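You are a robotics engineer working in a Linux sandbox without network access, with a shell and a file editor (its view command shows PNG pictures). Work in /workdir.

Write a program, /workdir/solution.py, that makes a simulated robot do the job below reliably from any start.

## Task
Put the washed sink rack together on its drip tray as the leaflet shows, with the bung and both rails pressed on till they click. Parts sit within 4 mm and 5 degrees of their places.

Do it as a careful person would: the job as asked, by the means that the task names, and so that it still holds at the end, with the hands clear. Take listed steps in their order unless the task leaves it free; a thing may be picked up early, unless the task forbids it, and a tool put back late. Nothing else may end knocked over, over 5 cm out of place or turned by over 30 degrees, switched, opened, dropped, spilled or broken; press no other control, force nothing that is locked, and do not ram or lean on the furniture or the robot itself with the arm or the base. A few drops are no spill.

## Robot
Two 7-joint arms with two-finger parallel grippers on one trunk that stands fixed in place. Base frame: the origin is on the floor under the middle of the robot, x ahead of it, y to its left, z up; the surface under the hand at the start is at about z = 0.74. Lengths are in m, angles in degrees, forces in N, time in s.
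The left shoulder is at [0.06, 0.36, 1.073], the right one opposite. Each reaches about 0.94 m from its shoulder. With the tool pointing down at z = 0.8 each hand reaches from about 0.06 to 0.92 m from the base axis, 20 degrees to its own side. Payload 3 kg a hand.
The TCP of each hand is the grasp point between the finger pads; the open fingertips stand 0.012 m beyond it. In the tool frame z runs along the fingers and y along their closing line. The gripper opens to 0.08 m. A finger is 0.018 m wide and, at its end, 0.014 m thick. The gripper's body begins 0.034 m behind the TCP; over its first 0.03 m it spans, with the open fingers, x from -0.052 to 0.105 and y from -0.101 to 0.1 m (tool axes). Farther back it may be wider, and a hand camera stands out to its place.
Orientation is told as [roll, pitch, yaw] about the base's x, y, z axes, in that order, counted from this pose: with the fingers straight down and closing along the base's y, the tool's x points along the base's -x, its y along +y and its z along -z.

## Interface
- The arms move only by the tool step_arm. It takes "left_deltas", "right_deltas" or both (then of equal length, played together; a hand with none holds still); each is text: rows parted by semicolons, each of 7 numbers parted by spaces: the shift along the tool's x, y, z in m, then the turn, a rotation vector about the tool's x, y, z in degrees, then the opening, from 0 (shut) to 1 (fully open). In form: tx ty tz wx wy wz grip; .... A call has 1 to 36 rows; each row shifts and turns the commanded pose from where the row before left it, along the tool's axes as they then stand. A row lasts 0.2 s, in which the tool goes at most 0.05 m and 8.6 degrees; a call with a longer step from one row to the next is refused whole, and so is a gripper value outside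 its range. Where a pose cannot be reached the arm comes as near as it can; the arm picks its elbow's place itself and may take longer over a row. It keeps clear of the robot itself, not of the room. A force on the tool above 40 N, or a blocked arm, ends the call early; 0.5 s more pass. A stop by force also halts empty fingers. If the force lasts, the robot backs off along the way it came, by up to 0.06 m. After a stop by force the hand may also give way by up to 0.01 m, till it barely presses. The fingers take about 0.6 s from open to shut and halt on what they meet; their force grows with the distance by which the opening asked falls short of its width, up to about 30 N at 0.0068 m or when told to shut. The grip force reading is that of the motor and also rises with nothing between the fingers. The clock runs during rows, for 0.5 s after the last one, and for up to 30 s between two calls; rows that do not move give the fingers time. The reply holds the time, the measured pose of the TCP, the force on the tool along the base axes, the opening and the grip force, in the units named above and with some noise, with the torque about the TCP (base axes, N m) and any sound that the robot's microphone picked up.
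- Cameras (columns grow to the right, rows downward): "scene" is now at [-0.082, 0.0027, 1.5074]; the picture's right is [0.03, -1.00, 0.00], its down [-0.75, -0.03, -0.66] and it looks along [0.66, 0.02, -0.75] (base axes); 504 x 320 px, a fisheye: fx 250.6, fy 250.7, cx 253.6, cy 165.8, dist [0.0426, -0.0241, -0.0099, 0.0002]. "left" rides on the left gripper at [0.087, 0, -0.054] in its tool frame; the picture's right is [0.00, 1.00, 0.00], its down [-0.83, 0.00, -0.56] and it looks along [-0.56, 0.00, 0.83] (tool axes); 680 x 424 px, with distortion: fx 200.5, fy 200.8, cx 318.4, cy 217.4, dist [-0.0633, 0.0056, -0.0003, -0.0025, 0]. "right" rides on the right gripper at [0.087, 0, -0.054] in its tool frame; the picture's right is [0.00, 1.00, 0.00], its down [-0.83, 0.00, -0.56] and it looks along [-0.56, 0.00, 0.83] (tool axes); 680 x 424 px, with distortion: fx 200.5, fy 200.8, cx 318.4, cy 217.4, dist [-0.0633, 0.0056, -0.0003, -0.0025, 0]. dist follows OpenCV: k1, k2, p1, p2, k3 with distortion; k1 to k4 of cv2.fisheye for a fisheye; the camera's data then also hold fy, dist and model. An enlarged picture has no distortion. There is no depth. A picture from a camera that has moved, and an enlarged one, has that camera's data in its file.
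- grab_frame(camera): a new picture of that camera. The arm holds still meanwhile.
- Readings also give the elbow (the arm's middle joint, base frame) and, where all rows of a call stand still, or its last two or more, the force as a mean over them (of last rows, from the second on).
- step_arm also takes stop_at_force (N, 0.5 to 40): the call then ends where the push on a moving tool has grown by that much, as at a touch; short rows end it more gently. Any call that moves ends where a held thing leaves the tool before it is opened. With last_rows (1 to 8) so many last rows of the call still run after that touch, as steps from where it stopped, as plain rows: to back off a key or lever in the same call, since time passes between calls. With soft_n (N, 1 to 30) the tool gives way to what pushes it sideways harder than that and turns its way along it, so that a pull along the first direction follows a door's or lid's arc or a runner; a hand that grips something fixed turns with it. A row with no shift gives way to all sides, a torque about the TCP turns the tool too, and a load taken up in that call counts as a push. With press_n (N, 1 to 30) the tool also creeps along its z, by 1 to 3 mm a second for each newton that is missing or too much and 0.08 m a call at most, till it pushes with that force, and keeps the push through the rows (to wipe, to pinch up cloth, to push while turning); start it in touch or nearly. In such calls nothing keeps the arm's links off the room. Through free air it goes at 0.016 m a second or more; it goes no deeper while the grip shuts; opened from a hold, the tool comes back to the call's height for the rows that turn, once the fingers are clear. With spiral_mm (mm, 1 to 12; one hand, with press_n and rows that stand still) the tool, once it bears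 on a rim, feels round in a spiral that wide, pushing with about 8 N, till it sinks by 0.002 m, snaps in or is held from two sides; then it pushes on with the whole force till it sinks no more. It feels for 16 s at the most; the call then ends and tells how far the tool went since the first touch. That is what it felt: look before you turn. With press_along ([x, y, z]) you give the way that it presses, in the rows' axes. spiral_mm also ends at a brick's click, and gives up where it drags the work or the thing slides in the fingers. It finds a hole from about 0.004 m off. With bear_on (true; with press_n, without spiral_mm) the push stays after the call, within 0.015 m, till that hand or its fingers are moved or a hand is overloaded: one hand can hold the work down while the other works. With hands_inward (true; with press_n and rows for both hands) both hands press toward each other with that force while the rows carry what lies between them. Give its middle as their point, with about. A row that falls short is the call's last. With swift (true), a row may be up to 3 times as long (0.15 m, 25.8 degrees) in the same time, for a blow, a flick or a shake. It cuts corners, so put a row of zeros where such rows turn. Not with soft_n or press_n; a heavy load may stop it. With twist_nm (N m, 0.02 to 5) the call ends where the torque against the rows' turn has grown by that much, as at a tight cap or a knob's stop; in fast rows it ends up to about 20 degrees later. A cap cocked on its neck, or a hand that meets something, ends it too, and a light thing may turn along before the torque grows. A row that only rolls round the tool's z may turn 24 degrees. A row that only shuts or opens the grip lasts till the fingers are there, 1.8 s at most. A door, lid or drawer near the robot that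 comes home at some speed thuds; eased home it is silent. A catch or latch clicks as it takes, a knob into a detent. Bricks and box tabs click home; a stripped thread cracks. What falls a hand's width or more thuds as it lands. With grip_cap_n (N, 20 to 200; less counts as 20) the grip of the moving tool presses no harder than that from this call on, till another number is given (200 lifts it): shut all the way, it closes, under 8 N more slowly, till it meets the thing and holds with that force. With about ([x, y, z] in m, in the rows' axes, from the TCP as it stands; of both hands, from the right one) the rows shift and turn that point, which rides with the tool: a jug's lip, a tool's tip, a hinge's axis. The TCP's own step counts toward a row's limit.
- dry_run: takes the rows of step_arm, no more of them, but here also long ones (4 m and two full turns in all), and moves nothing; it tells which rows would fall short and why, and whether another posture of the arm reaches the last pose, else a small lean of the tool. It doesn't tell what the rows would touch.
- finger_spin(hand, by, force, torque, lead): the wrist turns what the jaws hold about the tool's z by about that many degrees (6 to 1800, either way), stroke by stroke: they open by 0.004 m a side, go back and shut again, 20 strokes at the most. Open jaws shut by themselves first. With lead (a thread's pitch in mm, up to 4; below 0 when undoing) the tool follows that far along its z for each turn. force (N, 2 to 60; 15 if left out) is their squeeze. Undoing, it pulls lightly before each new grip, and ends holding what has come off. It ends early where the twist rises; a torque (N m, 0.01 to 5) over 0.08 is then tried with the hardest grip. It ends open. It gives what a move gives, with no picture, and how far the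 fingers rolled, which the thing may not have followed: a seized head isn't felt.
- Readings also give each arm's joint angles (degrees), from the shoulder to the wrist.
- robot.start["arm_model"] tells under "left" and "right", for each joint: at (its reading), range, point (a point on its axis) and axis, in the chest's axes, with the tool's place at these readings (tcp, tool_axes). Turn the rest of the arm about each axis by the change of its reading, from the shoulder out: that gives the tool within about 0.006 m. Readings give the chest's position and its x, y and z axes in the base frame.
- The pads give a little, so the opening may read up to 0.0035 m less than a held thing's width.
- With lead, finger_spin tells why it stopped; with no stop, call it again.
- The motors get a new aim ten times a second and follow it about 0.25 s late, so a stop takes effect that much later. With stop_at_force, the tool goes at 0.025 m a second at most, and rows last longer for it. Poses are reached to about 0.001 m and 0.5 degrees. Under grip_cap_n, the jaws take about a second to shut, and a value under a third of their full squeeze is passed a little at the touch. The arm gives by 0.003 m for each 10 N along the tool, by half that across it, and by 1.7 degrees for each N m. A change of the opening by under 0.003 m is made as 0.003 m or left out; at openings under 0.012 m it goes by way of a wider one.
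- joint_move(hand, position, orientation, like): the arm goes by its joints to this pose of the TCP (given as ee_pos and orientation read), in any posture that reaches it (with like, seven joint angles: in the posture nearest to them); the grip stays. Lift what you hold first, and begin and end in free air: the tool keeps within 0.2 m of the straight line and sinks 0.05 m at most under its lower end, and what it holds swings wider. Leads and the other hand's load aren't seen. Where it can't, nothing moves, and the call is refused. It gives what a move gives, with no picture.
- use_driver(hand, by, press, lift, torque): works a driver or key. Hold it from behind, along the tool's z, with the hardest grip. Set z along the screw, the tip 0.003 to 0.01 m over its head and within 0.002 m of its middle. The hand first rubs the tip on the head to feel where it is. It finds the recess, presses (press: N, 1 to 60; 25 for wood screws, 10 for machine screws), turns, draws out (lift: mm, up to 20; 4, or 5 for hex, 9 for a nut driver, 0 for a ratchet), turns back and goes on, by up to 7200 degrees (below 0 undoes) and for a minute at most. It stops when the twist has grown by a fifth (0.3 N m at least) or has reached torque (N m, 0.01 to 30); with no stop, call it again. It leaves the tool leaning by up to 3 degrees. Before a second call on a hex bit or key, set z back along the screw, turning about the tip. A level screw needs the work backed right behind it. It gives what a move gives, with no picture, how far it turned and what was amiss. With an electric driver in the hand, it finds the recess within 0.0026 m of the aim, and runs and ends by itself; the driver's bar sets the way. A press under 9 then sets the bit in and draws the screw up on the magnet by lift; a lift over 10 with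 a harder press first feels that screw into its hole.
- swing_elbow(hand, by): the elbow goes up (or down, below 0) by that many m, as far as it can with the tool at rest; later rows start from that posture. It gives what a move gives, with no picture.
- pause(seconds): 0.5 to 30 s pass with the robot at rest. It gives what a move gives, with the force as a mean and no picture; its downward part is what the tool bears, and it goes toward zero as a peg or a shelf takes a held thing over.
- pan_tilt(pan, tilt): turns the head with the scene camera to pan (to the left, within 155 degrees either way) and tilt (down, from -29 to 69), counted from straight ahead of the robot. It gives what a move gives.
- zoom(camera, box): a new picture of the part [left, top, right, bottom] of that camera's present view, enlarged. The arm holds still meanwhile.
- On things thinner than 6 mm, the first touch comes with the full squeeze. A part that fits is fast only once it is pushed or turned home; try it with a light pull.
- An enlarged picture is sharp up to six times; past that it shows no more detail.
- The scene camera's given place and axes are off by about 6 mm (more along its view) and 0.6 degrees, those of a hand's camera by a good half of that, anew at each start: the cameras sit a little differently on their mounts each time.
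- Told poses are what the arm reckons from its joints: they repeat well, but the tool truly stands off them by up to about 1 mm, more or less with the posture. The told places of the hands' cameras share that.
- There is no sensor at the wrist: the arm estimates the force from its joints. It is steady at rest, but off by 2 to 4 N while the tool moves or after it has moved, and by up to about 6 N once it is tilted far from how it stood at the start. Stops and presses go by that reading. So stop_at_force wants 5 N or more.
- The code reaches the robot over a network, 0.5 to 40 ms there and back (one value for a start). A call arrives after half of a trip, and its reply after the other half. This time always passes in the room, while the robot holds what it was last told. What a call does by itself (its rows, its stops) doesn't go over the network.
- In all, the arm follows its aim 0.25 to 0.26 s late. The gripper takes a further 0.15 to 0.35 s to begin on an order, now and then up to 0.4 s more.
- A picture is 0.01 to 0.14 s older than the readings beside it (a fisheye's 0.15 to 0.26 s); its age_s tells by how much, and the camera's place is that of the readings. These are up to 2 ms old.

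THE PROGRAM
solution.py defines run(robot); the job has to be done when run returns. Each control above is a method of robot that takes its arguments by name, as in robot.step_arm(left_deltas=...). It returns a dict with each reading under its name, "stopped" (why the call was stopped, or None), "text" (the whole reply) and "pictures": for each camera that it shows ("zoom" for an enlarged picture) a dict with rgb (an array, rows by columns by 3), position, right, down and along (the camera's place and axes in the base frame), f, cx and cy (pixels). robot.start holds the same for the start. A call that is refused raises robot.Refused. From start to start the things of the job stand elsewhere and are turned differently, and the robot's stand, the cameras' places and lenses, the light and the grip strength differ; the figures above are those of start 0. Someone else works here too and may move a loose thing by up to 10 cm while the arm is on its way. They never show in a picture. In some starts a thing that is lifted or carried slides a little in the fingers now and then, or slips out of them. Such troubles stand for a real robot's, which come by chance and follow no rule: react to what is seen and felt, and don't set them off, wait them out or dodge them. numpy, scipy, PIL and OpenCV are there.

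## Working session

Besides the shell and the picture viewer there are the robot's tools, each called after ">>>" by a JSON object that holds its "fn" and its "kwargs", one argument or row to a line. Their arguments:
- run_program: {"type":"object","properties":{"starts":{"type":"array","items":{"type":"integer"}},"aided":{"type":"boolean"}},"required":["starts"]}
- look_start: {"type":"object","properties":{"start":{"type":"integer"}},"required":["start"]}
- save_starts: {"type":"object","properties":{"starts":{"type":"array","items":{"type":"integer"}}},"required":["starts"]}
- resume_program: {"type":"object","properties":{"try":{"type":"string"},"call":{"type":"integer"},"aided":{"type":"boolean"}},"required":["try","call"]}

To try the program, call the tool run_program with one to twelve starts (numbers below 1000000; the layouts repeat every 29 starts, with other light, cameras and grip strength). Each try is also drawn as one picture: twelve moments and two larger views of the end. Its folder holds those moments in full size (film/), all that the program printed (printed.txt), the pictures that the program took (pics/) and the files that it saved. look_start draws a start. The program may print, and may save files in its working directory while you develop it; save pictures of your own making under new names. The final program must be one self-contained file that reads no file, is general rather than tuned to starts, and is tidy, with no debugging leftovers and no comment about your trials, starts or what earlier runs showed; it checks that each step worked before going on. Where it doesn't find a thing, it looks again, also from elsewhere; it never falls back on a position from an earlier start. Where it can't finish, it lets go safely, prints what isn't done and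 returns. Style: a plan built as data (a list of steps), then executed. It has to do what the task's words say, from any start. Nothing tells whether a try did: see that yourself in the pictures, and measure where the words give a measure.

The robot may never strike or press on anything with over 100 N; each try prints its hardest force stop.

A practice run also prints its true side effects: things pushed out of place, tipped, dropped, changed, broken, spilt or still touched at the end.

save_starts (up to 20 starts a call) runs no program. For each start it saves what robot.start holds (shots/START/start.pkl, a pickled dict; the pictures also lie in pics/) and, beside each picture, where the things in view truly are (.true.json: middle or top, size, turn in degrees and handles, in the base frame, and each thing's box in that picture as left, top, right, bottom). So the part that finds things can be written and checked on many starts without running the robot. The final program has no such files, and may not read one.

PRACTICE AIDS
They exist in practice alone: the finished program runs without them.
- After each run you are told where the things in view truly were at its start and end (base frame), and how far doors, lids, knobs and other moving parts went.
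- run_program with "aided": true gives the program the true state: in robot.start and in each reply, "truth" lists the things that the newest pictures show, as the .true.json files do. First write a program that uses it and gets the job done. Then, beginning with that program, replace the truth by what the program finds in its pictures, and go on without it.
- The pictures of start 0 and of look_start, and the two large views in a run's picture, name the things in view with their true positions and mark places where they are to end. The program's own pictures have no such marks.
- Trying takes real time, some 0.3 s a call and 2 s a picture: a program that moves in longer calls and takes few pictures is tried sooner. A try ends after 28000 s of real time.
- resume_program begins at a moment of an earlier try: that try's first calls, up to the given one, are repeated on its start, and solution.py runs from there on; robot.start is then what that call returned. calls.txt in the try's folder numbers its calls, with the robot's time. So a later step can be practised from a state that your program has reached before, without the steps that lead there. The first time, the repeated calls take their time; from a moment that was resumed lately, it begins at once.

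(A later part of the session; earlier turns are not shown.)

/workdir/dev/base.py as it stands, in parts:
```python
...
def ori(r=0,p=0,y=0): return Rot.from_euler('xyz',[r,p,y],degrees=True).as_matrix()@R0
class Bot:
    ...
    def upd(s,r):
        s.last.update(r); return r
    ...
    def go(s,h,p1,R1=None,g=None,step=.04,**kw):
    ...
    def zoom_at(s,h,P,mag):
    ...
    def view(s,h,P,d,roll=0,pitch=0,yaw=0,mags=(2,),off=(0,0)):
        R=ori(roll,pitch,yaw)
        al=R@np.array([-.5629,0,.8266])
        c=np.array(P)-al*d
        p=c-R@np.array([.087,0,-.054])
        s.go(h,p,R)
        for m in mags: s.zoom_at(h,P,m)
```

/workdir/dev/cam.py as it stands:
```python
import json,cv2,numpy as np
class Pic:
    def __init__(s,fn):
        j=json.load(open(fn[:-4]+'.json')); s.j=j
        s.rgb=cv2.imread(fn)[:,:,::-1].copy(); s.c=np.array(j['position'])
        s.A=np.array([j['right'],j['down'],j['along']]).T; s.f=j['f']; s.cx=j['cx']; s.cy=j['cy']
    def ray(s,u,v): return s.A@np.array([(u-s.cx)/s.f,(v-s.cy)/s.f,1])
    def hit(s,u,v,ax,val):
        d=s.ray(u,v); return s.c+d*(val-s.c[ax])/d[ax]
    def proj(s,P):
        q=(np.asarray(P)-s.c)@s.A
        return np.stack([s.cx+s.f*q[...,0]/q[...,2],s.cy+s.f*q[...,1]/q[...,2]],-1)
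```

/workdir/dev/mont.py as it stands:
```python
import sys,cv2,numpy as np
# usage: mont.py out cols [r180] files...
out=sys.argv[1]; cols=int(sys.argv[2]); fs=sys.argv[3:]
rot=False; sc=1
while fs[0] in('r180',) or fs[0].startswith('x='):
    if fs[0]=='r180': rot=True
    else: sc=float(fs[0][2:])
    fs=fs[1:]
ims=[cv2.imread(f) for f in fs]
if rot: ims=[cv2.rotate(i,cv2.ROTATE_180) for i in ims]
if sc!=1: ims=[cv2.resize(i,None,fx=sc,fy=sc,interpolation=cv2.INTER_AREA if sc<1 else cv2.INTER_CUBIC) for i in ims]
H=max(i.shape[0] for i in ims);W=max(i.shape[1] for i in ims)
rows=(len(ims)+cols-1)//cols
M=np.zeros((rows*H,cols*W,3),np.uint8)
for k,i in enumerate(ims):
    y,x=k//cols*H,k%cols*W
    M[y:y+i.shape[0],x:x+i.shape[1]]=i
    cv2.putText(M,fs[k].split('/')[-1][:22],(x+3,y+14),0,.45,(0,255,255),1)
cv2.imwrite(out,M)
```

View /workdir/pics/m.png

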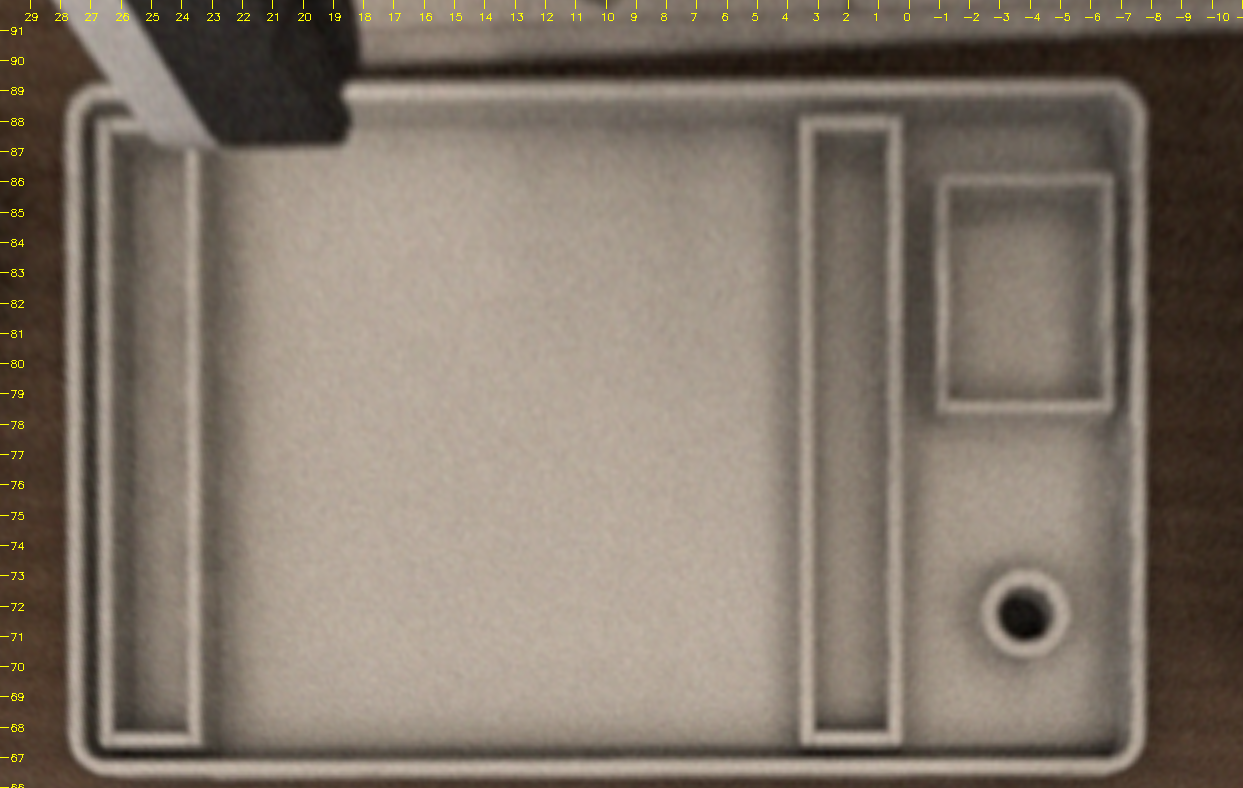

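```bash
cd /workdir; cat > dev/geo.py <<'E'
"""Offline: parametric shapes + bundle adjustment to measure the parts (mm)."""
import sys; sys.path.insert(0,'dev')
from cam import *
from scipy.spatial.transform import Rotation as Rot
from scipy.optimize import least_squares
X,Y,Z=np.eye(3)
class Sh:
    def __init__(s): s.P=[];s.T=[];s.r=[];s.n1=[];s.n2=[];s.B=[];s.tag=[]
    def add(s,P,T,r,n1,n2,tag):
        P=np.atleast_2d(P); n=len(P)
        s.P.append(P);s.T.append(np.broadcast_to(T,(n,3)));s.r.append(np.full(n,r,float));s.n1.append(np.broadcast_to(n1,(n,3)));s.n2.append(np.broadcast_to(n2,(n,3)));s.tag+= [tag]*n
    def line(s,a,b,n,n1,n2,tag=''):
        a=np.array(a,float);b=np.array(b,float); t=(np.arange(n)+1)/(n+1)
        s.add(a+(b-a)*t[:,None],(b-a)/np.linalg.norm(b-a),0,n1,n2,tag)
    def tube(s,a,b,r,n,tag=''):
        a=np.array(a,float);b=np.array(b,float); t=(np.arange(n)+1)/(n+1)
        for k in(1,-1): s.add(a+(b-a)*t[:,None],(b-a)/np.linalg.norm(b-a),k*r,0*Z,0*Z,tag)
    def ring(s,c,r,n,nz,nr,tag='',ax=(X,Y,Z)):
        a=np.arange(n)*2*np.pi/n; e=np.cos(a)[:,None]*ax[0]+np.sin(a)[:,None]*ax[1]
        s.add(np.array(c)+r*e,np.cross(ax[2],e),0,nz*ax[2],nr*e,tag)
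    def rect(s,c,hx,hy,nx,ny,nz,nr,cut=0,tag=''):
        c=np.array(c,float)
        for k in(1,-1):
            s.line(c+[-hx+cut,k*hy,0],c+[hx-cut,k*hy,0],nx,nz*Z,nr*k*Y,tag)
            s.line(c+[k*hx,-hy+cut,0],c+[k*hx,hy-cut,0],ny,nz*Z,nr*k*X,tag)
    def posts(s,hx,hy,z0,z1,n,tag=''):
        for i in(1,-1):
            for k in(1,-1): s.line([i*hx,k*hy,z0],[i*hx,k*hy,z1],n,i*X,k*Y,tag)
    def box(s,x0,x1,y0,y1,z0,z1): s.B.append([min(x0,x1),min(y0,y1),z0,max(x0,x1),max(y0,y1),z1])
    def walls(s,cx,cy,hx,hy,w,z0,z1):
        for k in(1,-1):
            s.box(cx+k*hx,cx+k*(hx+w),cy-hy,cy+hy,z0,z1); s.box(cx-hx,cx+hx,cy+k*hy,cy+k*(hy+w),z0,z1)
    def done(s):
        for k in('P','T','r','n1','n2'): setattr(s,k,np.concatenate(getattr(s,k)))
        s.P=s.P/1000;s.r=s.r/1000;s.B=np.array(s.B).reshape(-1,6)/1000; s.tag=np.array(s.tag); return s
D=dict(
 tray=dict(hx=115,hy=178,w=4,h=18,fl=4,p1=150,p2=-82,phx=99.5,phy=13.5,pw=3.5,ph=16,sx=43,sy=-139,shx=36.5,shy=26.5,sw=2.5,sh=14,bx=-62,by=-139,ro=14,ri=9.3,bh=14),
 end=dict(hx=98,hy=12,h=52,pitch=24,nw=6.3,nd=11,back=3,px=89,pr=3.5,ph=8,pt=2.2,pc=6),
 rail=dict(hx=100,hy=12,h=14,px=89,pr=4.1,qx=39,qr=3.7),
 holder=dict(hx=35,hy=25,h=90,w=2.5,cr=5),
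 divider=dict(hx=31,hy=21,h=105,h2=80,t=1.5,t2=1.5),
 bung=dict(r=13,h=25,c=2,rt=11,z1=9,rs=9),
 hoop=dict(hx=39,r=3,h=65),
 block=dict(hx=52,hy=34,h=14),
 rod=dict(r=5,hx=121),
 rest=dict(y=80,w=8,hx=116,h=20,nw=6,cw=8,ch=8),
)
def shape(kind,d):
    s=Sh(); globals().update(d)
    if kind=='tray':
        s.rect([0,0,h],hx,hy,40,60,1,1,14,'rim_o'); s.rect([0,0,h],hx-w,hy-w,40,60,1,-1,14,'rim_i'); s.rect([0,0,0],hx,hy,20,30,0,1,14,'foot')
        s.walls(0,0,hx-w,hy-w,w,0,h); s.box(-hx+3,hx-3,-hy+3,hy-3,0,fl)
        for p in(p1,p2):
            s.rect([0,p,ph],phx,phy,40,7,1,-1,1,'p_i'); s.rect([0,p,ph],phx+pw,phy+pw,40,7,1,1,1,'p_o'); s.walls(0,p,phx,phy,pw,fl,ph)
            s.rect([0,p,fl],phx+pw,phy+pw,20,4,0,1,1,'p_f')
        s.rect([sx,sy,sh],shx,shy,16,12,1,-1,1,'s_i'); s.rect([sx,sy,sh],shx+sw,shy+sw,16,12,1,1,1,'s_o'); s.walls(sx,sy,shx,shy,sw,fl,sh)
        s.ring([bx,by,bh],ro,32,1,1,'b_o'); s.ring([bx,by,bh],ri,32,1,-1,'b_i'); s.ring([bx,by,fl],ro,32,0,1,'b_f')
    if kind=='end':
        # notches open toward +y
        e=[-hx]+[v for i in range(-3,4) for v in(i*pitch-nw,i*pitch+nw)]+[hx]
        s.line([-hx,-hy,h],[hx,-hy,h],50,Z,-Y,'back')
        for k in(1,-1): s.line([k*hx,-hy,h],[k*hx,hy,h],6,Z,k*X,'tip')
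        s.rect([0,0,0],hx,hy,40,6,0,1,0,'foot'); s.posts(hx,hy,0,h,10,'post')
        s.box(-hx,hx,-hy,hy,0,h-nd); s.box(-hx,hx,-hy,-hy+back,0,h)
        for a,b in zip(e[::2],e[1::2]): s.line([a,hy,h],[b,hy,h],3,Z,Y,'tooth'); s.box(a,b,-hy,hy,0,h)
        for a,b in zip(e[1::2],e[2::2]):
            s.line([a,-hy+back,h],[a,hy,h],5,Z,X,'nside'); s.line([b,-hy+back,h],[b,hy,h],5,Z,-X,'nside'); s.line([a,-hy+back,h],[b,-hy+back,h],3,Z,Y,'nback')
            s.line([a,hy,h-nd],[b,hy,h-nd],3,Z,Y,'nfloor'); s.line([a,hy,h-nd],[a,hy,h],3,X,Y,'nv'); s.line([b,hy,h-nd],[b,hy,h],3,-X,Y,'nv')
        for k in(1,-1):
            s.tube([k*px,0,h],[k*px,0,h+pc],pr,3,'peg'); s.ring([k*px,0,h+ph],pt,12,1,0,'pegtop'); s.ring([k*px,0,h],pr,12,0,1,'pegfoot'); s.box(k*px-2.4,k*px+2.4,-2.4,2.4,h,h+pc)
    if kind=='rail':
        s.rect([0,0,h],hx,hy,50,7,1,1,0,'top'); s.rect([0,0,0],hx,hy,50,7,0,1,0,'foot'); s.posts(hx,hy,0,h,4,'post'); s.box(-hx,hx,-hy,hy,0,h)
        for k in(1,-1): s.ring([k*px,0,h],pr,20,1,0,'ph'); s.ring([k*qx,0,h],qr,20,1,0,'qh')
    if kind=='holder':
        s.rect([0,0,h],hx,hy,20,14,1,1,cr,'top_o'); s.rect([0,0,h],hx-w,hy-w,20,14,1,-1,cr,'top_i'); s.rect([0,0,0],hx,hy,20,14,0,1,cr,'foot')
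        s.walls(0,0,hx-w,hy-w,w,0,h); s.box(-hx+w,hx-w,-hy+w,hy-w,0,h-5)
    if kind=='divider':
        s.rect([0,0,h],hx,t,20,1,1,1,0,'top'); s.rect([0,0,h2],t2,hy,1,14,1,1,0,'top2'); s.posts(hx,t,0,h,20,'post'); s.posts(t2,hy,0,h2,16,'post2')
        s.rect([0,0,0],hx,t,20,1,0,1,0,'foot'); s.rect([0,0,0],t2,hy,1,14,0,1,0,'foot2')
        s.box(-hx,hx,-t,t,0,h); s.box(-t2,t2,-hy,hy,0,h2)
    if kind=='bung':
        s.ring([0,0,h],rt,32,1,0,'top'); s.ring([0,0,h-c],r,32,1,1,'sh'); s.tube([0,0,z1],[0,0,h-c],r,8,'side'); s.ring([0,0,z1],r,32,0,1,'low'); s.tube([0,0,1],[0,0,5],rs,3,'stem'); s.ring([0,0,0],rs,24,0,1,'foot')
        s.box(-9,9,-9,9,z1,h)
    if kind=='hoop':
        s.tube([-hx+10,0,h],[hx-10,0,h],r,20,'bar')
        for k in(1,-1): s.tube([k*hx,0,14],[k*hx,0,h-10],r,14,'leg'); s.box(k*hx-2,k*hx+2,-2,2,0,h-5)
        s.box(-hx+5,hx-5,-2,2,h-2,h+2)
    if kind=='block':
        s.rect([0,0,h],hx,hy,24,16,1,1,0,'top'); s.rect([0,0,0],hx,hy,24,16,0,1,0,'foot'); s.posts(hx,hy,0,h,3,'post'); s.box(-hx,hx,-hy,hy,0,h)
    if kind=='rod':
        s.tube([-hx,0,0],[hx,0,0],r,40,'side'); s.box(-hx,hx,-3.5,3.5,-3.5,3.5)
        for k in(1,-1): s.ring([k*hx,0,0],r,16,k,1,'cap',(Y,Z,X))
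    if kind=='rest':
        e=[-hx]+[v for i in range(-3,4) for v in(i*32-nw,i*32+nw)]+[hx]
        for k in(1,-1):
            for a,b in zip(e[::2],e[1::2]):
                s.rect([(a+b)/2,k*y,h],(b-a)/2,w,4,4,1,1,0,'top'); s.box(a,b,k*y-w,k*y+w,0,h)
            s.rect([0,k*y,0],hx,w,30,4,0,1,0,'foot'); s.box(-hx,hx,k*y-w,k*y+w,0,14)
            s.line([k*cw,-y+w,ch],[k*cw,y-w,ch],20,Z,k*X,'cross');s.line([k*cw,-y+w,0],[k*cw,y-w,0],20,0*Z,k*X,'crossf')
    return s.done()
def T(x,y,z,yaw): return np.array([x,y,z,0,0,np.radians(yaw)])
def RT(p): return Rot.from_rotvec([p[3],p[4],0]).as_matrix()@Rot.from_rotvec([0,0,p[5]]).as_matrix(),p[:3]
def pts(s,p,c):
    R,t=RT(p); P=s.P@R.T+t; Tn=s.T@R.T
    k=s.r!=0
    if k.any():
        n=np.cross(Tn[k],P[k]-c); d=np.linalg.norm(n,axis=1,keepdims=True); r=s.r[k,None]
        P=P.copy(); P[k]+=n/d*r/np.sqrt(1-(r/d)**2)
    return P,Tn
def hidden(P,c,B,p,shrink=.0003):
    if not len(B): return np.zeros(len(P),bool)
    R,t=RT(p); q=(P-t)@R; d=(c-t)@R-q; d[abs(d)<1e-9]=1e-9
    a=(B[None,:,:3]+shrink-q[:,None])/d[:,None]; b=(B[None,:,3:]-shrink-q[:,None])/d[:,None]
    t0=np.minimum(a,b).max(2); t1=np.maximum(a,b).min(2)
    return ((t0<t1)&(t1>0)&(t0<1)).any(1)
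CA=np.array([[0,1,0],[-.8264,0,-.5631],[-.5631,0,.8264]]).T; CP=np.array([.087,0,-.054])
def campose(pic,m,e):
    A=pic.A@Rot.from_rotvec(m[3:6]+e[3:6]).as_matrix(); return A,pic.c+pic.A@(m[:3]+e[:3])
def proj(pic,m,e,P):
    A,c=campose(pic,m,e); q=(P-c)@A; x=q[:,:2]/q[:,2:]
    r2=(x*x).sum(1,keepdims=True)
    return np.array([pic.cx,pic.cy])+pic.f*x*(1+m[6]+m[7]*r2),q[:,2]
def fingers(op):
    B=[[-.02,-.1,-.11,.02,.1,-.034]]
    for k in(1,-1):
        for y0,y1,z0,z1,w in((-2,17,-10,14,12),(5,23,-20,-8,13),(8,29,-36,-18,14)):
            y=sorted([k*(op/2+y0/1000),k*(op/2+y1/1000)]); B.append([-w/1000,y[0],z0/1000,w/1000,y[1],z1/1000])
    return np.array(B)
def match(pic,m,e,objs,shapes,i,win):
    s=shapes[objs[i][0]]; p=objs[i][1]; A,c=campose(pic,m,e); P,Tn=pts(s,p,c); R,_=RT(p)
    v=c-P; v/=np.linalg.norm(v,axis=1,keepdims=True)
    ok=(s.r!=0)|((s.n1@R.T*v).sum(1)>.1)|((s.n2@R.T*v).sum(1)>.1)
    uv,z=proj(pic,m,e,P); H,W=pic.rgb.shape[:2]
    ok&=(z>.02)&(uv[:,0]>8)&(uv[:,0]<W-9)&(uv[:,1]>8)&(uv[:,1]<H-9)
    idx=np.nonzero(ok)[0]
    for j,(k,q) in enumerate(objs):
        if len(idx): idx=idx[~hidden(P[idx],c,shapes[k].B,q,.0003 if j==i else -.0007)]
    if len(idx):
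        Rt=pic.A@CA.T; tp=pic.c-Rt@CP
        idx=idx[~hidden((P[idx]-tp)@Rt,(c-tp)@Rt,fingers(pic.op),np.zeros(6),-.002)]
    if not len(idx): return None
    uv=uv[idx]; t=proj(pic,m,e,P[idx]+1e-4*Tn[idx])[0]-uv; t/=np.linalg.norm(t,axis=1,keepdims=True); n=t[:,::-1]*[1,-1]
    sc=pic.f/z[idx]  # px per m
    K=int(min(40,np.ceil(2.5*win*sc.max()+3)))*2; o=np.arange(-K,K+1)*.5
    g=0
    for a in(-2,-1,0,1,2):
        q=(uv[:,None]+n[:,None]*o[None,:,None]+a*t[:,None]).astype(np.float32)
        g=g+cv2.remap(pic.sm,q[...,0],q[...,1],cv2.INTER_CUBIC,borderMode=cv2.BORDER_REPLICATE)/5
    g=np.linalg.norm(g[:,2:]-g[:,:-2],axis=2); o=o[1:-1]
    pk=(g[:,1:-1]>=g[:,2:])&(g[:,1:-1]>g[:,:-2])
    sg=np.maximum(win*sc,1.0)[:,None]
    score=np.where(pk,np.sqrt(g[:,1:-1])*np.exp(-.5*(o[1:-1]/sg)**2),0); b=score.argmax(1)+1; r=np.arange(len(b))
    g0,g1,g2=g[r,b-1],g[r,b],g[r,b+1]; off=o[b]+.5*.5*(g0-g2)/np.minimum(g0-2*g1+g2,-1e-6)
    good=(g1>1.2)&(abs(off)<2.5*sg[:,0])&(score.max(1)>0)
    return dict(i=i,idx=idx[good],n=n[good],uv=(uv+n*off[:,None])[good],w=(np.minimum(g1/5,1)/np.hypot(.3,.00015*sc))[good],sc=sc[good],all=uv)
def load(fn,hand,op=.08):
    p=Pic(fn); p.hand=hand; p.op=op; p.fn=fn; p.sm=cv2.GaussianBlur(p.rgb.astype(np.float32),(0,0),.9); p.e=np.zeros(6); return p
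def draw(pic,m,objs,shapes,k=2):
    im=cv2.resize(pic.rgb[:,:,::-1],None,fx=k,fy=k,interpolation=cv2.INTER_CUBIC); im=cv2.convertScaleAbs(im,alpha=1.3)
    for i in range(len(objs)):
        r=match(pic,m,pic.e,objs,shapes,i,.0005)
        if r is None: continue
        for u in r['all']: cv2.circle(im,tuple(np.round(((u+.5)*k-.5)*16).astype(int)),16,(0,255,255),-1,cv2.LINE_AA,4)
    return im
def adjust(pics,M,objs,D,wins,free_dims=(),free_e=False,use=None,fixz=(),verbose=True):
    from scipy.sparse import lil_matrix
    for win in wins:
        shapes={k:shape(k,d) for k,d in D.items()}
        ms=[(a,r) for a,p in enumerate(pics) for i in range(len(objs)) if use is None or objs[i][0] in use for r in [match(p,M[p.hand],p.e,objs,shapes,i,win)] if r is not None and len(r['idx'])>3]
        # variables
        V=[]
        for h in M: V+=[('m',h,j,s) for j,s in enumerate([.003]*3+[.006]*3+[.004,.002])]
        if free_e: V+=[('e',a,j,s) for a in range(len(pics)) for j,s in enumerate([.0003]*3+[.0007]*3)]
        for i,(k,p) in enumerate(objs): V+=[('o',i,j,None) for j in((0,1,2,5) if k in('rod',) else (0,1) if k=='bung' else (0,1,3,4,5) if k=='hoop' else (0,1,5))]
        V+=[('d',k,n,None) for k in free_dims for n in D[k] if (k,n) not in fixz]
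        def store(v): return {'m':lambda:M[v[1]],'e':lambda:pics[v[1]].e,'o':lambda:objs[v[1]][1],'d':lambda:D[v[1]]}[v[0]]()
        def res(a,r,sh):
            p=pics[a]; k,q=objs[r['i']]; m=M[p.hand]; P,_=pts(sh[k],q,campose(p,m,p.e)[1])
            return ((proj(p,m,p.e,P[r['idx']])[0]-r['uv'])*r['n']).sum(1)
        R0=[res(a,r,shapes) for a,r in ms]; st=np.cumsum([0]+[len(r) for r in R0]); J=np.zeros((st[-1],len(V)))
        for c,v in enumerate(V):
            S=store(v); h=.01 if v[0]=='d' else 1e-5; S[v[2]]+=h
            sh=dict(shapes,**{v[1]:shape(v[1],D[v[1]])}) if v[0]=='d' else shapes
            for b,(a,r) in enumerate(ms):
                if {'m':pics[a].hand,'e':a,'o':r['i'],'d':objs[r['i']][0]}[v[0]]==v[1]: J[st[b]:st[b+1],c]=(res(a,r,sh)-R0[b])/h
            S[v[2]]-=h
        r0=np.concatenate(R0); w=np.concatenate([r['w'] for _,r in ms])*.3; sc=np.concatenate([r['sc'] for _,r in ms])
        sg=np.array([v[3] or(1.5 if v[0]=='d' else .02) for v in V]); x0=np.array([store(v)[v[2]] if v[3] else 0 for v in V]); dx=np.zeros(len(V))
        for it in range(8):
            e=r0+J@dx; ww=w*w/(1+(e/np.maximum(.4*win*sc,.5))**2)
            dx=np.linalg.solve((J.T*ww)@J+np.diag(1/sg**2),-(J.T*ww)@r0-x0/sg**2)
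        for v,d in zip(V,dx): store(v)[v[2]]+=d
        if verbose: print('win',win,'n',len(r0),'med mm %.3f'%np.median(abs(e)/sc*1000))
    return {k:shape(k,d) for k,d in D.items()}
def report(M,objs,D,pics):
    np.set_printoptions(precision=2,suppress=True,linewidth=160)
    for h,m in M.items(): print(h,m[:3]*1000,np.degrees(m[3:6]),m[6:]*100)
    for k,p in objs: print(k,p[:3]*1000,np.degrees(p[3:]))
    for k,d in D.items(): print(k,{a:round(float(b),2) for a,b in d.items()})
    print('e rms',np.sqrt(np.mean([p.e**2 for p in pics],0))*1000)
E
cat > dev/fit0.py <<'E'
from geo import *
import glob,pickle
fs=sorted(glob.glob('runs/005_start0/pics/*zoom.png'))
pics=[load(f,'right' if i<15 else 'left') for i,f in enumerate(fs)]
objs=[('tray',T(.78,.10,.74,0)),('end',T(.783,-.142,.74,2)),('end',T(.785,-.186,.74,180)),('holder',T(.743,-.258,.74,-3)),('divider',T(.717,-.366,.74,-9)),('bung',T(.589,-.198,.74,0)),
('rail',T(.546,.204,.74,87)),('rail',T(.608,.033,.74,99)),('hoop',T(.936,-.243,.744,7)),('hoop',T(.941,-.283,.744,7)),('block',T(.9385,-.263,.74,7)),('rest',T(.784,.44,.74,-14))]+[('rod',T(.784+.031*i,.44-.008*i,.759,76)) for i in range(-3,4)]
M={h:np.zeros(8) for h in('left','right')}
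adjust(pics,M,objs,D,[.004,.003,.002,.002,.001],use=('rail','bung','holder','end','divider','rod'))
adjust(pics,M,objs,D,[.002,.0015,.001])
sh=adjust(pics,M,objs,D,[.0015,.001,.001,.0007,.0007,.0005,.0005],free_dims=list(D),free_e=True)
report(M,objs,D,pics)
pickle.dump((M,objs,D,[p.e for p in pics]),open('dev/fit0.pkl','wb'))
for p in pics: cv2.imwrite('pics/f_'+p.fn.split('/')[-1],cv2.rotate(draw(p,M[p.hand],objs,sh),cv2.ROTATE_180))
E
time python3 dev/fit0.py; python3 dev/mont.py pics/m.png 2 x=0.7 pics/f_0{10,17,19,24,47,49}_zoom.png
```

```text
win 0.004 n 8786 med mm 0.993
win 0.003 n 8793 med mm 0.764
win 0.002 n 8746 med mm 0.600
win 0.002 n 8720 med mm 0.576
win 0.001 n 8284 med mm 0.438
win 0.002 n 15802 med mm 0.723
win 0.0015 n 15601 med mm 0.594
win 0.001 n 15261 med mm 0.514
win 0.0015 n 15617 med mm 0.285
win 0.001 n 15337 med mm 0.182
win 0.001 n 15351 med mm 0.177
win 0.0007 n 15070 med mm 0.163
win 0.0007 n 15130 med mm 0.157
win 0.0005 n 15108 med mm 0.147
win 0.0005 n 15080 med mm 0.144
left [ 4.39  1.62 -1.99] [ 0.05 -0.2  -0.12] [ 0.17 -0.08]
right [ 0.06 -1.88  2.5 ] [0.26 0.19 0.13] [-0.03  0.1 ]
tray [776.74 102.94 740.  ] [0.   0.   0.04]
end [ 782.92 -141.77  740.  ] [0.   0.   1.77]
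end [ 784.6  -185.36  740.  ] [  0.     0.   179.98]
holder [ 742.7  -256.95  740.  ] [ 0.    0.   -3.53]
divider [ 716.46 -365.85  740.  ] [ 0.    0.   -9.34]
bung [ 588.82 -197.37  740.  ] [0. 0. 0.]
rail [545.29 204.04 740.  ] [ 0.   0.  86.8]
rail [607.97  33.7  740.  ] [ 0.    0.   99.44]
hoop [ 935.82 -242.83  744.  ] [0.02 0.05 6.47]
hoop [ 940.7  -282.51  744.  ] [-0.01 -0.29  6.5 ]
block [ 934.91 -262.82  740.  ] [0.   0.   6.75]
rest [782.56 440.39 740.  ] [  0.    0.  -14.3]
rod [690.41 463.66 758.5 ] [ 0.    0.   75.71]
rod [721.7  455.83 758.18] [ 0.    0.   75.71]
rod [752.62 449.07 766.  ] [ 0.    0.   75.74]
rod [784.17 439.76 758.9 ] [ 0.    0.   75.71]
rod [813.35 433.49 765.83] [ 0.    0.   75.72]
rod [843.88 425.67 765.42] [ 0.    0.   75.64]
rod [877.04 416.34 758.69] [ 0.    0.   75.72]
tray {'hx': 114.53, 'hy': 177.53, 'w': 4.32, 'h': 16.99, 'fl': 3.51, 'p1': 148.08, 'p2': -82.17, 'phx': 100.73, 'phy': 12.56, 'pw': 3.92, 'ph': 14.93, 'sx': 42.53, 'sy': -139.24, 'shx': 35.4, 'shy': 25.47, 'sw': 3.19, 'sh': 15.05, 'bx': -62.19, 'by': -139.24, 'ro': 14.05, 'ri': 9.13, 'bh': 15.0}
end {'hx': 97.75, 'hy': 12.02, 'h': 49.19, 'pitch': 26.0, 'nw': 5.41, 'nd': 10.39, 'back': -0.01, 'px': 89.17, 'pr': 4.75, 'ph': 9.92, 'pt': 3.35, 'pc': 6.0}
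rail {'hx': 100.02, 'hy': 12.11, 'h': 13.57, 'px': 90.99, 'pr': 3.65, 'qx': 39.0, 'qr': 3.26}
holder {'hx': 35.0, 'hy': 25.04, 'h': 88.85, 'w': 3.17, 'cr': 5.0}
divider {'hx': 30.79, 'hy': 21.05, 'h': 103.81, 'h2': 78.07, 't': 1.9, 't2': 1.67}
bung {'r': 13.0, 'h': 24.4, 'c': 2.13, 'rt': 11.07, 'z1': 8.19, 'rs': 8.5}
hoop {'hx': 38.62, 'r': 2.86, 'h': 64.62}
block {'hx': 51.41, 'hy': 34.99, 'h': 14.97}
rod {'r': 4.39, 'hx': 120.52}
rest {'y': 79.74, 'w': 10.06, 'hx': 115.87, 'h': 18.16, 'nw': 5.17, 'cw': 9.09, 'ch': 5.67}
e rms [0.21 0.19 0.23 0.33 0.34 0.27]
real	0m16.653s
user	0m20.951s
sys	0m0.616s
```

View /workdir/pics/m.png

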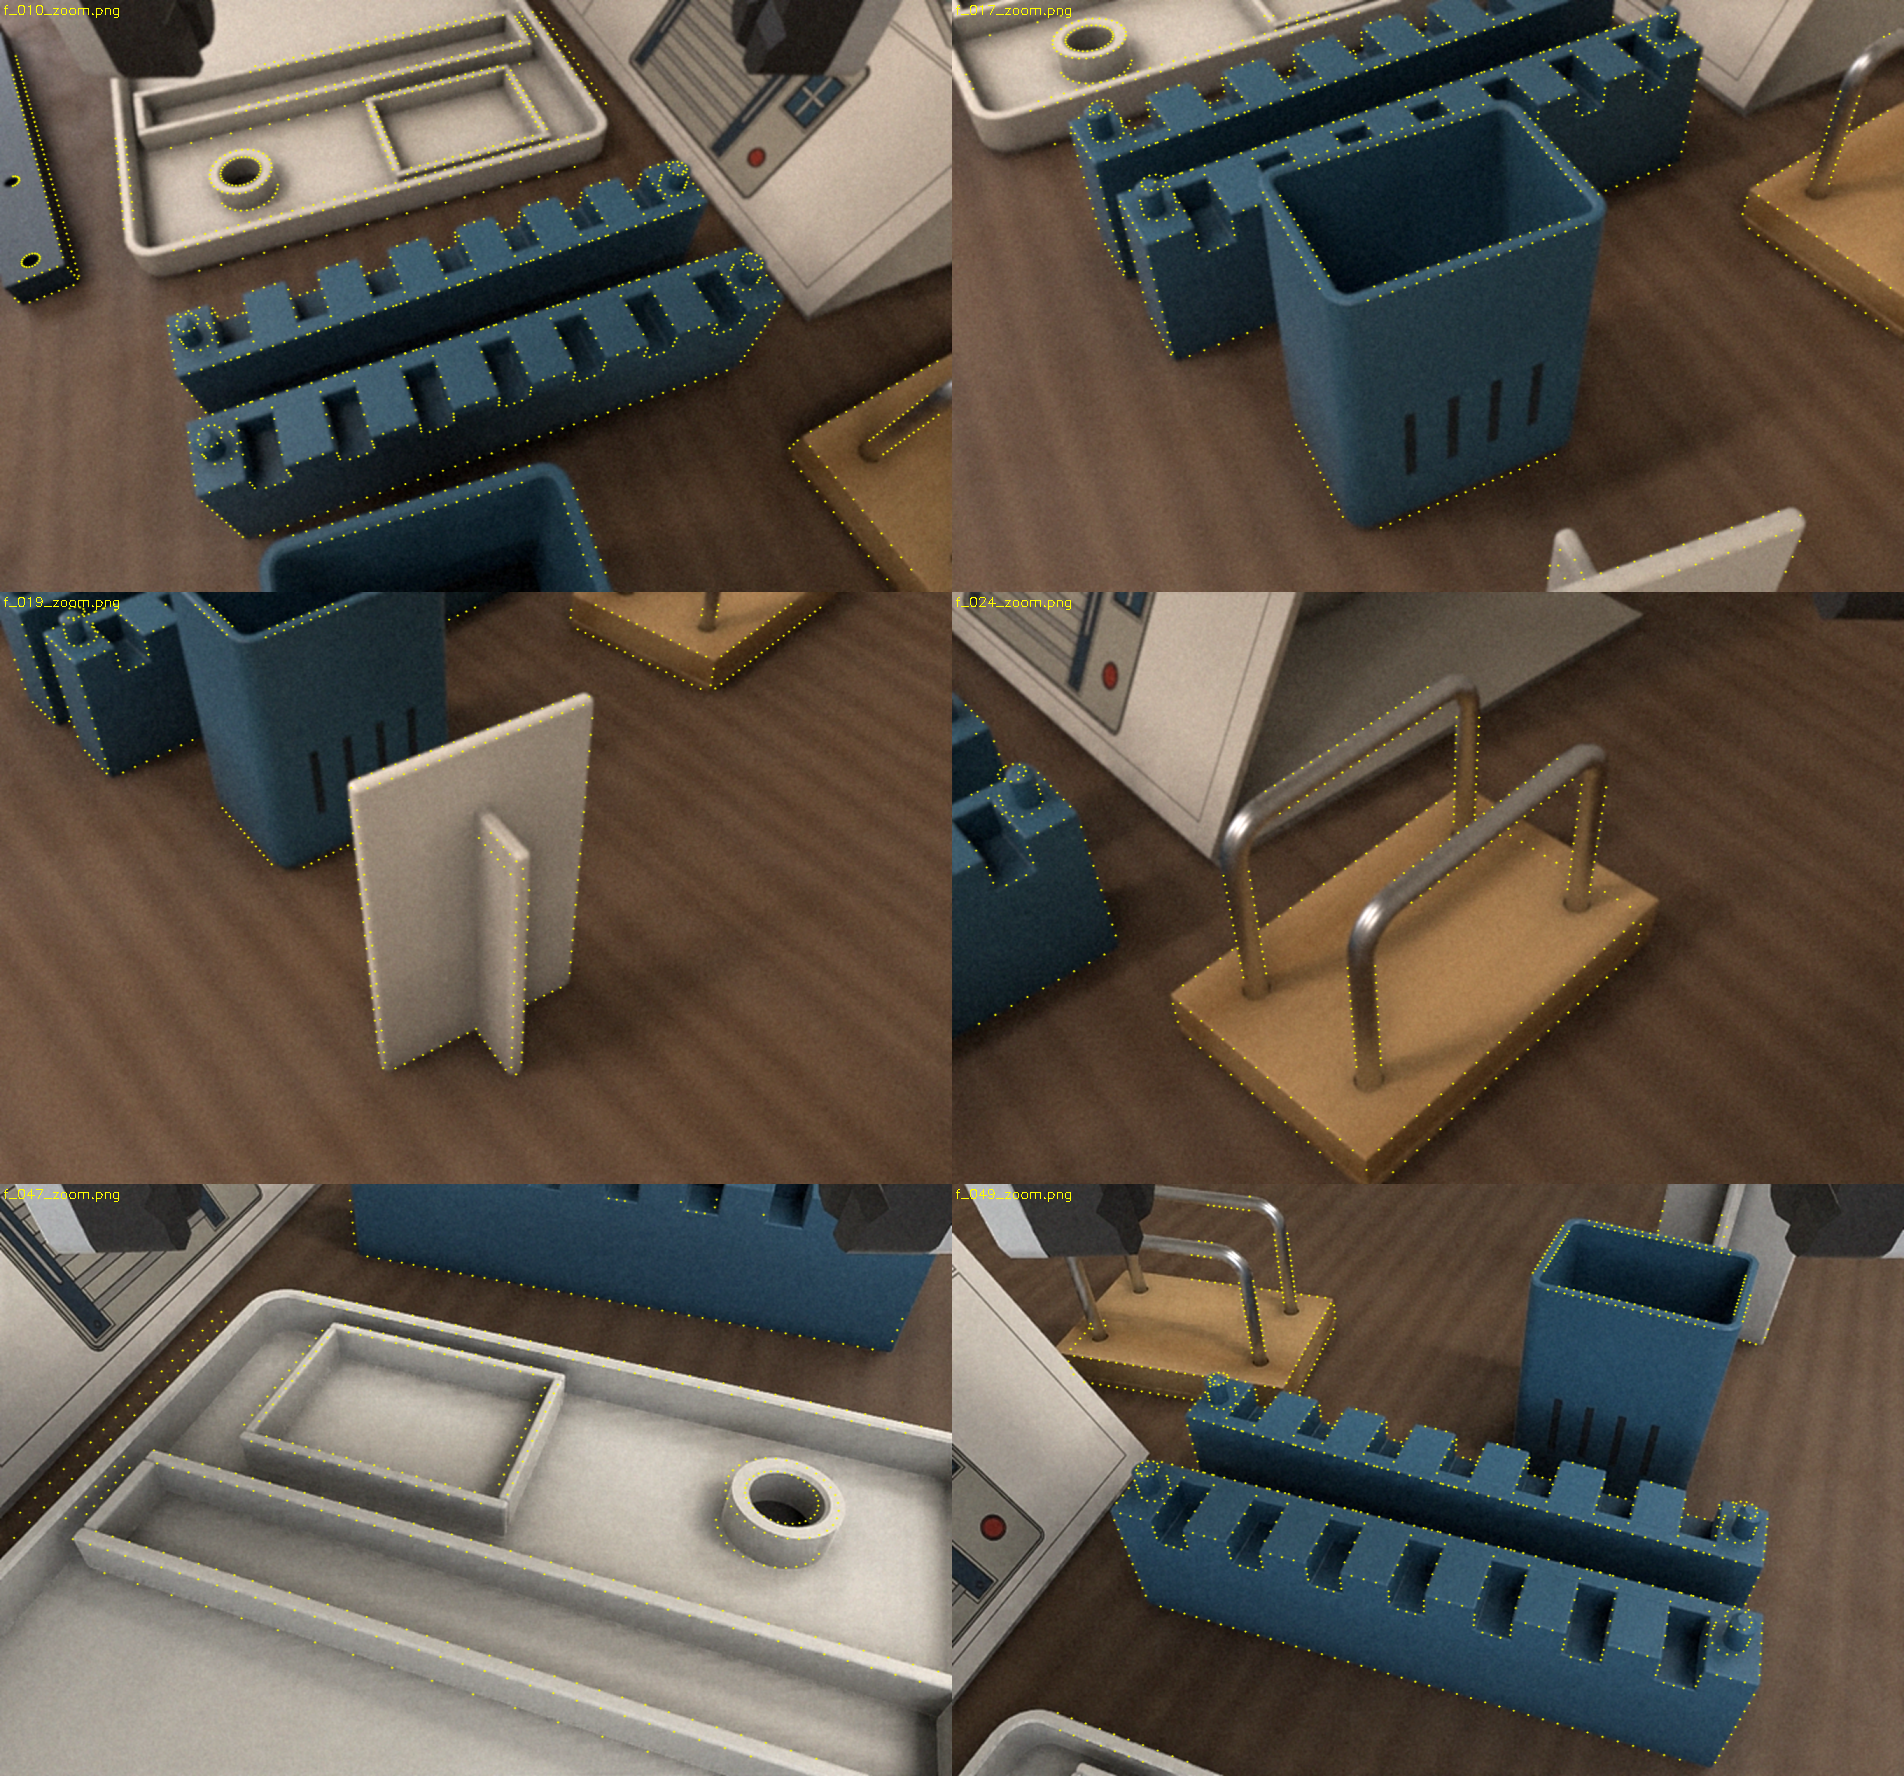

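```bash
cd /workdir; cat dev/base.py > solution.py; cat >> solution.py <<'E'
def run(robot):
    b=Bot(robot)
    def v(h,P,d,p,y,ms):
        b.view(h,P,d,0,p,y,()); b.upd(robot.pause(seconds=.5))
        for m in ms:
            if isinstance(m,tuple): b.zoom_at(h,m[0],m[1])
            else: b.zoom_at(h,P,m)
    b.go('left',[0.6,0.45,1.1])
    v('right',[0.74,0.03,.755],.24,5,0,[2,([.715,-.037,.755],6),([.82,-.037,.755],6),([.68,.02,.755],6),([.87,.02,.755],6)])
    v('right',[0.77,-0.02,.755],.24,0,70,[2,([.715,-.037,.755],6),([.82,-.037,.755],6),([.68,.02,.755],6),([.87,.02,.755],6)])
    v('right',[0.76,-0.16,.79],.2,15,0,[2,([.715,-.132,.79],6),([.712,-.199,.79],6),([.88,-.17,.79],5)])
    v('right',[0.79,-0.19,.79],.22,-10,80,[2,([.712,-.199,.79],6),([.875,-.199,.79],6),([.825,-.29,.78],3)])
    v('right',[0.825,-0.29,.78],.22,10,0,[4])
    v('right',[0.61,-0.29,.8],.25,20,0,[3])
    v('right',[0.61,-0.29,.8],.25,0,90,[3])
    v('right',[0.61,-0.29,.8],.25,0,-80,[3,([0.696,-0.243,.752],6)])
    v('right',[0.606,-0.041,.754],.17,30,0,[2.3,([.6,-.11,.754],6),([.61,.03,.754],6)])
    v('right',[0.606,-0.041,.754],.2,0,90,[3])
    b.go('right',[0.55,-0.35,1.05],ori())
    v('left',[0.78,0.22,.755],.24,15,0,[2,([.68,.25,.755],6),([.87,.25,.755],6)])
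    v('left',[0.78,0.22,.755],.24,0,-80,[2,([.68,.25,.755],6),([.87,.25,.755],6)])
    v('left',[0.78,0.1,.755],.35,0,0,[2.4])
    v('left',[0.83,0.45,.759],.25,5,0,[2])
    v('left',[0.83,0.45,.759],.25,0,-90,[2])
    v('left',[0.76,0.45,.759],.25,10,90,[2])
    v('left',[0.592,0.201,.754],.2,10,170,[2.3])
E
```

```text
(no output)
```

>>> {"fn": "run_program", "kwargs": {
  "starts": [8]
}}

```text
start 8: the program ran to its end; ended at 75 s after 74 calls; force stops 0; side effects: none; picture: runs/007_start8/film.png
truly, at the start (base frame, m): rack end middle [0.796, -0.135, 0.77], turned -92.0 degrees; rack end middle [0.793, -0.199, 0.77], turned 90.0 degrees; rack rod middle [0.734, 0.446, 0.759], turned -178.0 degrees; rack rod middle [0.766, 0.447, 0.759], turned -178.0 degrees; rack rod middle [0.798, 0.448, 0.759], turned -178.0 degrees; rack rod middle [0.83, 0.449, 0.759], turned -178.0 degrees; rack rod middle [0.862, 0.45, 0.759], turned -178.0 degrees; rack rod middle [0.894, 0.45, 0.759], turned -178.0 degrees; rack rod middle [0.926, 0.451, 0.759], turned -178.0 degrees; plate hoop middle [0.833, -0.271, 0.778], turned -112.0 degrees; plate hoop middle [0.818, -0.308, 0.778], turned -112.0 degrees; chopstick holder middle [0.608, -0.246, 0.785], turned -106.0 degrees; cross divider middle [0.61, -0.331, 0.792], turned -74.0 degrees; drain bung middle [0.696, -0.243, 0.752], turned -102.0 degrees; clamp rail middle [0.592, 0.201, 0.747], turned 1.0 degrees; clamp rail middle [0.606, -0.041, 0.747], turned -6.0 degrees
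truly, at the end (base frame, m): rack end middle [0.796, -0.135, 0.77], turned -92.0 degrees; rack end middle [0.793, -0.199, 0.77], turned 90.0 degrees; rack rod middle [0.734, 0.446, 0.759], turned -178.0 degrees; rack rod middle [0.766, 0.447, 0.759], turned -178.0 degrees; rack rod middle [0.798, 0.448, 0.759], turned -178.0 degrees; rack rod middle [0.83, 0.449, 0.759], turned -178.0 degrees; rack rod middle [0.862, 0.45, 0.759], turned -178.0 degrees; rack rod middle [0.894, 0.45, 0.759], turned -178.0 degrees; rack rod middle [0.926, 0.451, 0.759], turned -178.0 degrees; plate hoop middle [0.833, -0.271, 0.778], turned -112.0 degrees; plate hoop middle [0.818, -0.308, 0.778], turned -112.0 degrees; chopstick holder middle [0.608, -0.246, 0.785], turned -106.0 degrees; cross divider middle [0.61, -0.331, 0.792], turned -74.0 degrees; drain bung middle [0.696, -0.243, 0.752], turned -102.0 degrees; clamp rail middle [0.592, 0.201, 0.747], turned 1.0 degrees; clamp rail middle [0.606, -0.041, 0.747], turned -6.0 degrees
go left [0.6  0.45 1.1 ] -> [0.5999, 0.4504, 1.1003] [-0.1, -0.1, -0.1] [0.2, -0.2, -0.5] 0.0799 None [] 1.4
go right [0.7047 0.03   0.903 ] -> [0.7055, 0.0298, 0.9036] [0.2, 5.1, -0.1] [0.1, -0.5, -2.2] 0.0799 None [] 4.4
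go right [ 0.7536 -0.0652  0.8994] -> [0.7538, -0.0652, 0.9] [-0.2, 0.2, 70.1] [-1.4, 1.1, -1.7] 0.0799 None [] 8.8
go right [ 0.7641 -0.16    0.9041] -> [0.7641, -0.1596, 0.9035] [0.1, 14.8, 0.2] [-0.8, 0.6, -2.5] 0.0799 None [] 12.5
go right [ 0.7798 -0.2476  0.9095] -> [0.7794, -0.2477, 0.9105] [-0.1, -9.9, 79.7] [-0.2, -0.3, -2.3] 0.0799 None [] 16.5
go right [ 0.8109 -0.29    0.9123] -> [0.811, -0.2902, 0.9118] [0.2, 10.2, 0.1] [-0.9, 2.0, -2.5] 0.0799 None [] 20.4
go right [ 0.6117 -0.29    0.9618] -> [0.6115, -0.2897, 0.9615] [0.0, 19.7, -0.1] [-0.1, 1.5, -2.3] 0.0799 None [] 23.3
go right [ 0.61   -0.3437  0.9526] -> [0.6095, -0.3433, 0.9536] [0.1, 0.3, 90.1] [0.5, 1.9, -1.5] 0.0799 None [] 27.4
go right [ 0.6007 -0.2371  0.9526] -> [0.6004, -0.2381, 0.9529] [0.0, 0.4, -80.1] [0.5, 1.2, -2.5] 0.0799 None [] 33.6
go right [ 0.6417 -0.041   0.8333] -> [0.6414, -0.0405, 0.8331] [0.0, 30.0, 0.4] [-0.2, 1.2, -0.1] 0.0799 None [] 37.6
go right [ 0.606  -0.0666  0.8653] -> [0.6055, -0.0663, 0.8656] [-0.3, 0.0, 90.3] [1.3, 1.3, -1.6] 0.0799 None [] 41.8
go right [ 0.55 -0.35  1.05] -> [0.5508, -0.3502, 1.0509] [0.0, 0.0, 0.0] [-1.2, 0.8, -2.6] 0.0799 None [] 46.1
go left [0.7709 0.22   0.9069] -> [0.7717, 0.2213, 0.9073] [0.0, 15.1, 0.2] [-0.7, 0.3, -0.2] 0.0799 None [] 48.4
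go left [0.7716 0.2674 0.8994] -> [0.7714, 0.2662, 0.9006] [0.0, 0.1, -80.3] [-0.9, 2.0, -0.2] 0.0799 None [] 52.2
go left [0.67   0.1    0.9903] -> [0.6697, 0.1004, 0.9905] [0.0, -0.2, 0.0] [0.1, 2.0, -0.4] 0.0799 None [] 56.0
go left [0.7898 0.45   0.9158] -> [0.7892, 0.4503, 0.9158] [-0.2, 5.1, -0.3] [-0.9, 0.2, -0.6] 0.0799 None [] 59.5
go left [0.83   0.5037 0.9116] -> [0.83, 0.504, 0.9118] [0.0, 0.2, -89.9] [-0.4, 0.1, 0.0] 0.0799 None [] 63.6
go left [0.76   0.4236 0.9187] -> [0.7609, 0.4235, 0.919] [-0.2, 10.1, 90.0] [-0.9, 0.5, -1.2] 0.0799 None [] 70.1
go left [0.5978 0.2    0.8681] -> [0.6282, 0.2406, 0.8786] [0.1, 9.9, 155.3] [-0.1, 1.6, -0.2] 0.0799 None [] 74.1
```

```bash
cd /workdir; ls runs/007_start8/pics/*zoom.png | wc -l; cut -c1-150 runs/007_start8/printed.txt
```

```text
38
go left [0.6  0.45 1.1 ] -> [0.5999, 0.4504, 1.1003] [-0.1, -0.1, -0.1] [0.2, -0.2, -0.5] 0.0799 None [] 1.4
go right [0.7047 0.03   0.903 ] -> [0.7055, 0.0298, 0.9036] [0.2, 5.1, -0.1] [0.1, -0.5, -2.2] 0.0799 None [] 4.4
go right [ 0.7536 -0.0652  0.8994] -> [0.7538, -0.0652, 0.9] [-0.2, 0.2, 70.1] [-1.4, 1.1, -1.7] 0.0799 None [] 8.8
go right [ 0.7641 -0.16    0.9041] -> [0.7641, -0.1596, 0.9035] [0.1, 14.8, 0.2] [-0.8, 0.6, -2.5] 0.0799 None [] 12.5
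go right [ 0.7798 -0.2476  0.9095] -> [0.7794, -0.2477, 0.9105] [-0.1, -9.9, 79.7] [-0.2, -0.3, -2.3] 0.0799 None [] 16.5
go right [ 0.8109 -0.29    0.9123] -> [0.811, -0.2902, 0.9118] [0.2, 10.2, 0.1] [-0.9, 2.0, -2.5] 0.0799 None [] 20.4
go right [ 0.6117 -0.29    0.9618] -> [0.6115, -0.2897, 0.9615] [0.0, 19.7, -0.1] [-0.1, 1.5, -2.3] 0.0799 None [] 23.3
go right [ 0.61   -0.3437  0.9526] -> [0.6095, -0.3433, 0.9536] [0.1, 0.3, 90.1] [0.5, 1.9, -1.5] 0.0799 None [] 27.4
go right [ 0.6007 -0.2371  0.9526] -> [0.6004, -0.2381, 0.9529] [0.0, 0.4, -80.1] [0.5, 1.2, -2.5] 0.0799 None [] 33.6
go right [ 0.6417 -0.041   0.8333] -> [0.6414, -0.0405, 0.8331] [0.0, 30.0, 0.4] [-0.2, 1.2, -0.1] 0.0799 None [] 37.6
go right [ 0.606  -0.0666  0.8653] -> [0.6055, -0.0663, 0.8656] [-0.3, 0.0, 90.3] [1.3, 1.3, -1.6] 0.0799 None [] 41.8
go right [ 0.55 -0.35  1.05] -> [0.5508, -0.3502, 1.0509] [0.0, 0.0, 0.0] [-1.2, 0.8, -2.6] 0.0799 None [] 46.1
go left [0.7709 0.22   0.9069] -> [0.7717, 0.2213, 0.9073] [0.0, 15.1, 0.2] [-0.7, 0.3, -0.2] 0.0799 None [] 48.4
go left [0.7716 0.2674 0.8994] -> [0.7714, 0.2662, 0.9006] [0.0, 0.1, -80.3] [-0.9, 2.0, -0.2] 0.0799 None [] 52.2
go left [0.67   0.1    0.9903] -> [0.6697, 0.1004, 0.9905] [0.0, -0.2, 0.0] [0.1, 2.0, -0.4] 0.0799 None [] 56.0
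go left [0.7898 0.45   0.9158] -> [0.7892, 0.4503, 0.9158] [-0.2, 5.1, -0.3] [-0.9, 0.2, -0.6] 0.0799 None [] 59.5
go left [0.83   0.5037 0.9116] -> [0.83, 0.504, 0.9118] [0.0, 0.2, -89.9] [-0.4, 0.1, 0.0] 0.0799 None [] 63.6
go left [0.76   0.4236 0.9187] -> [0.7609, 0.4235, 0.919] [-0.2, 10.1, 90.0] [-0.9, 0.5, -1.2] 0.0799 None [] 70.1
go left [0.5978 0.2    0.8681] -> [0.6282, 0.2406, 0.8786] [0.1, 9.9, 155.3] [-0.1, 1.6, -0.2] 0.0799 None [] 74.1
```

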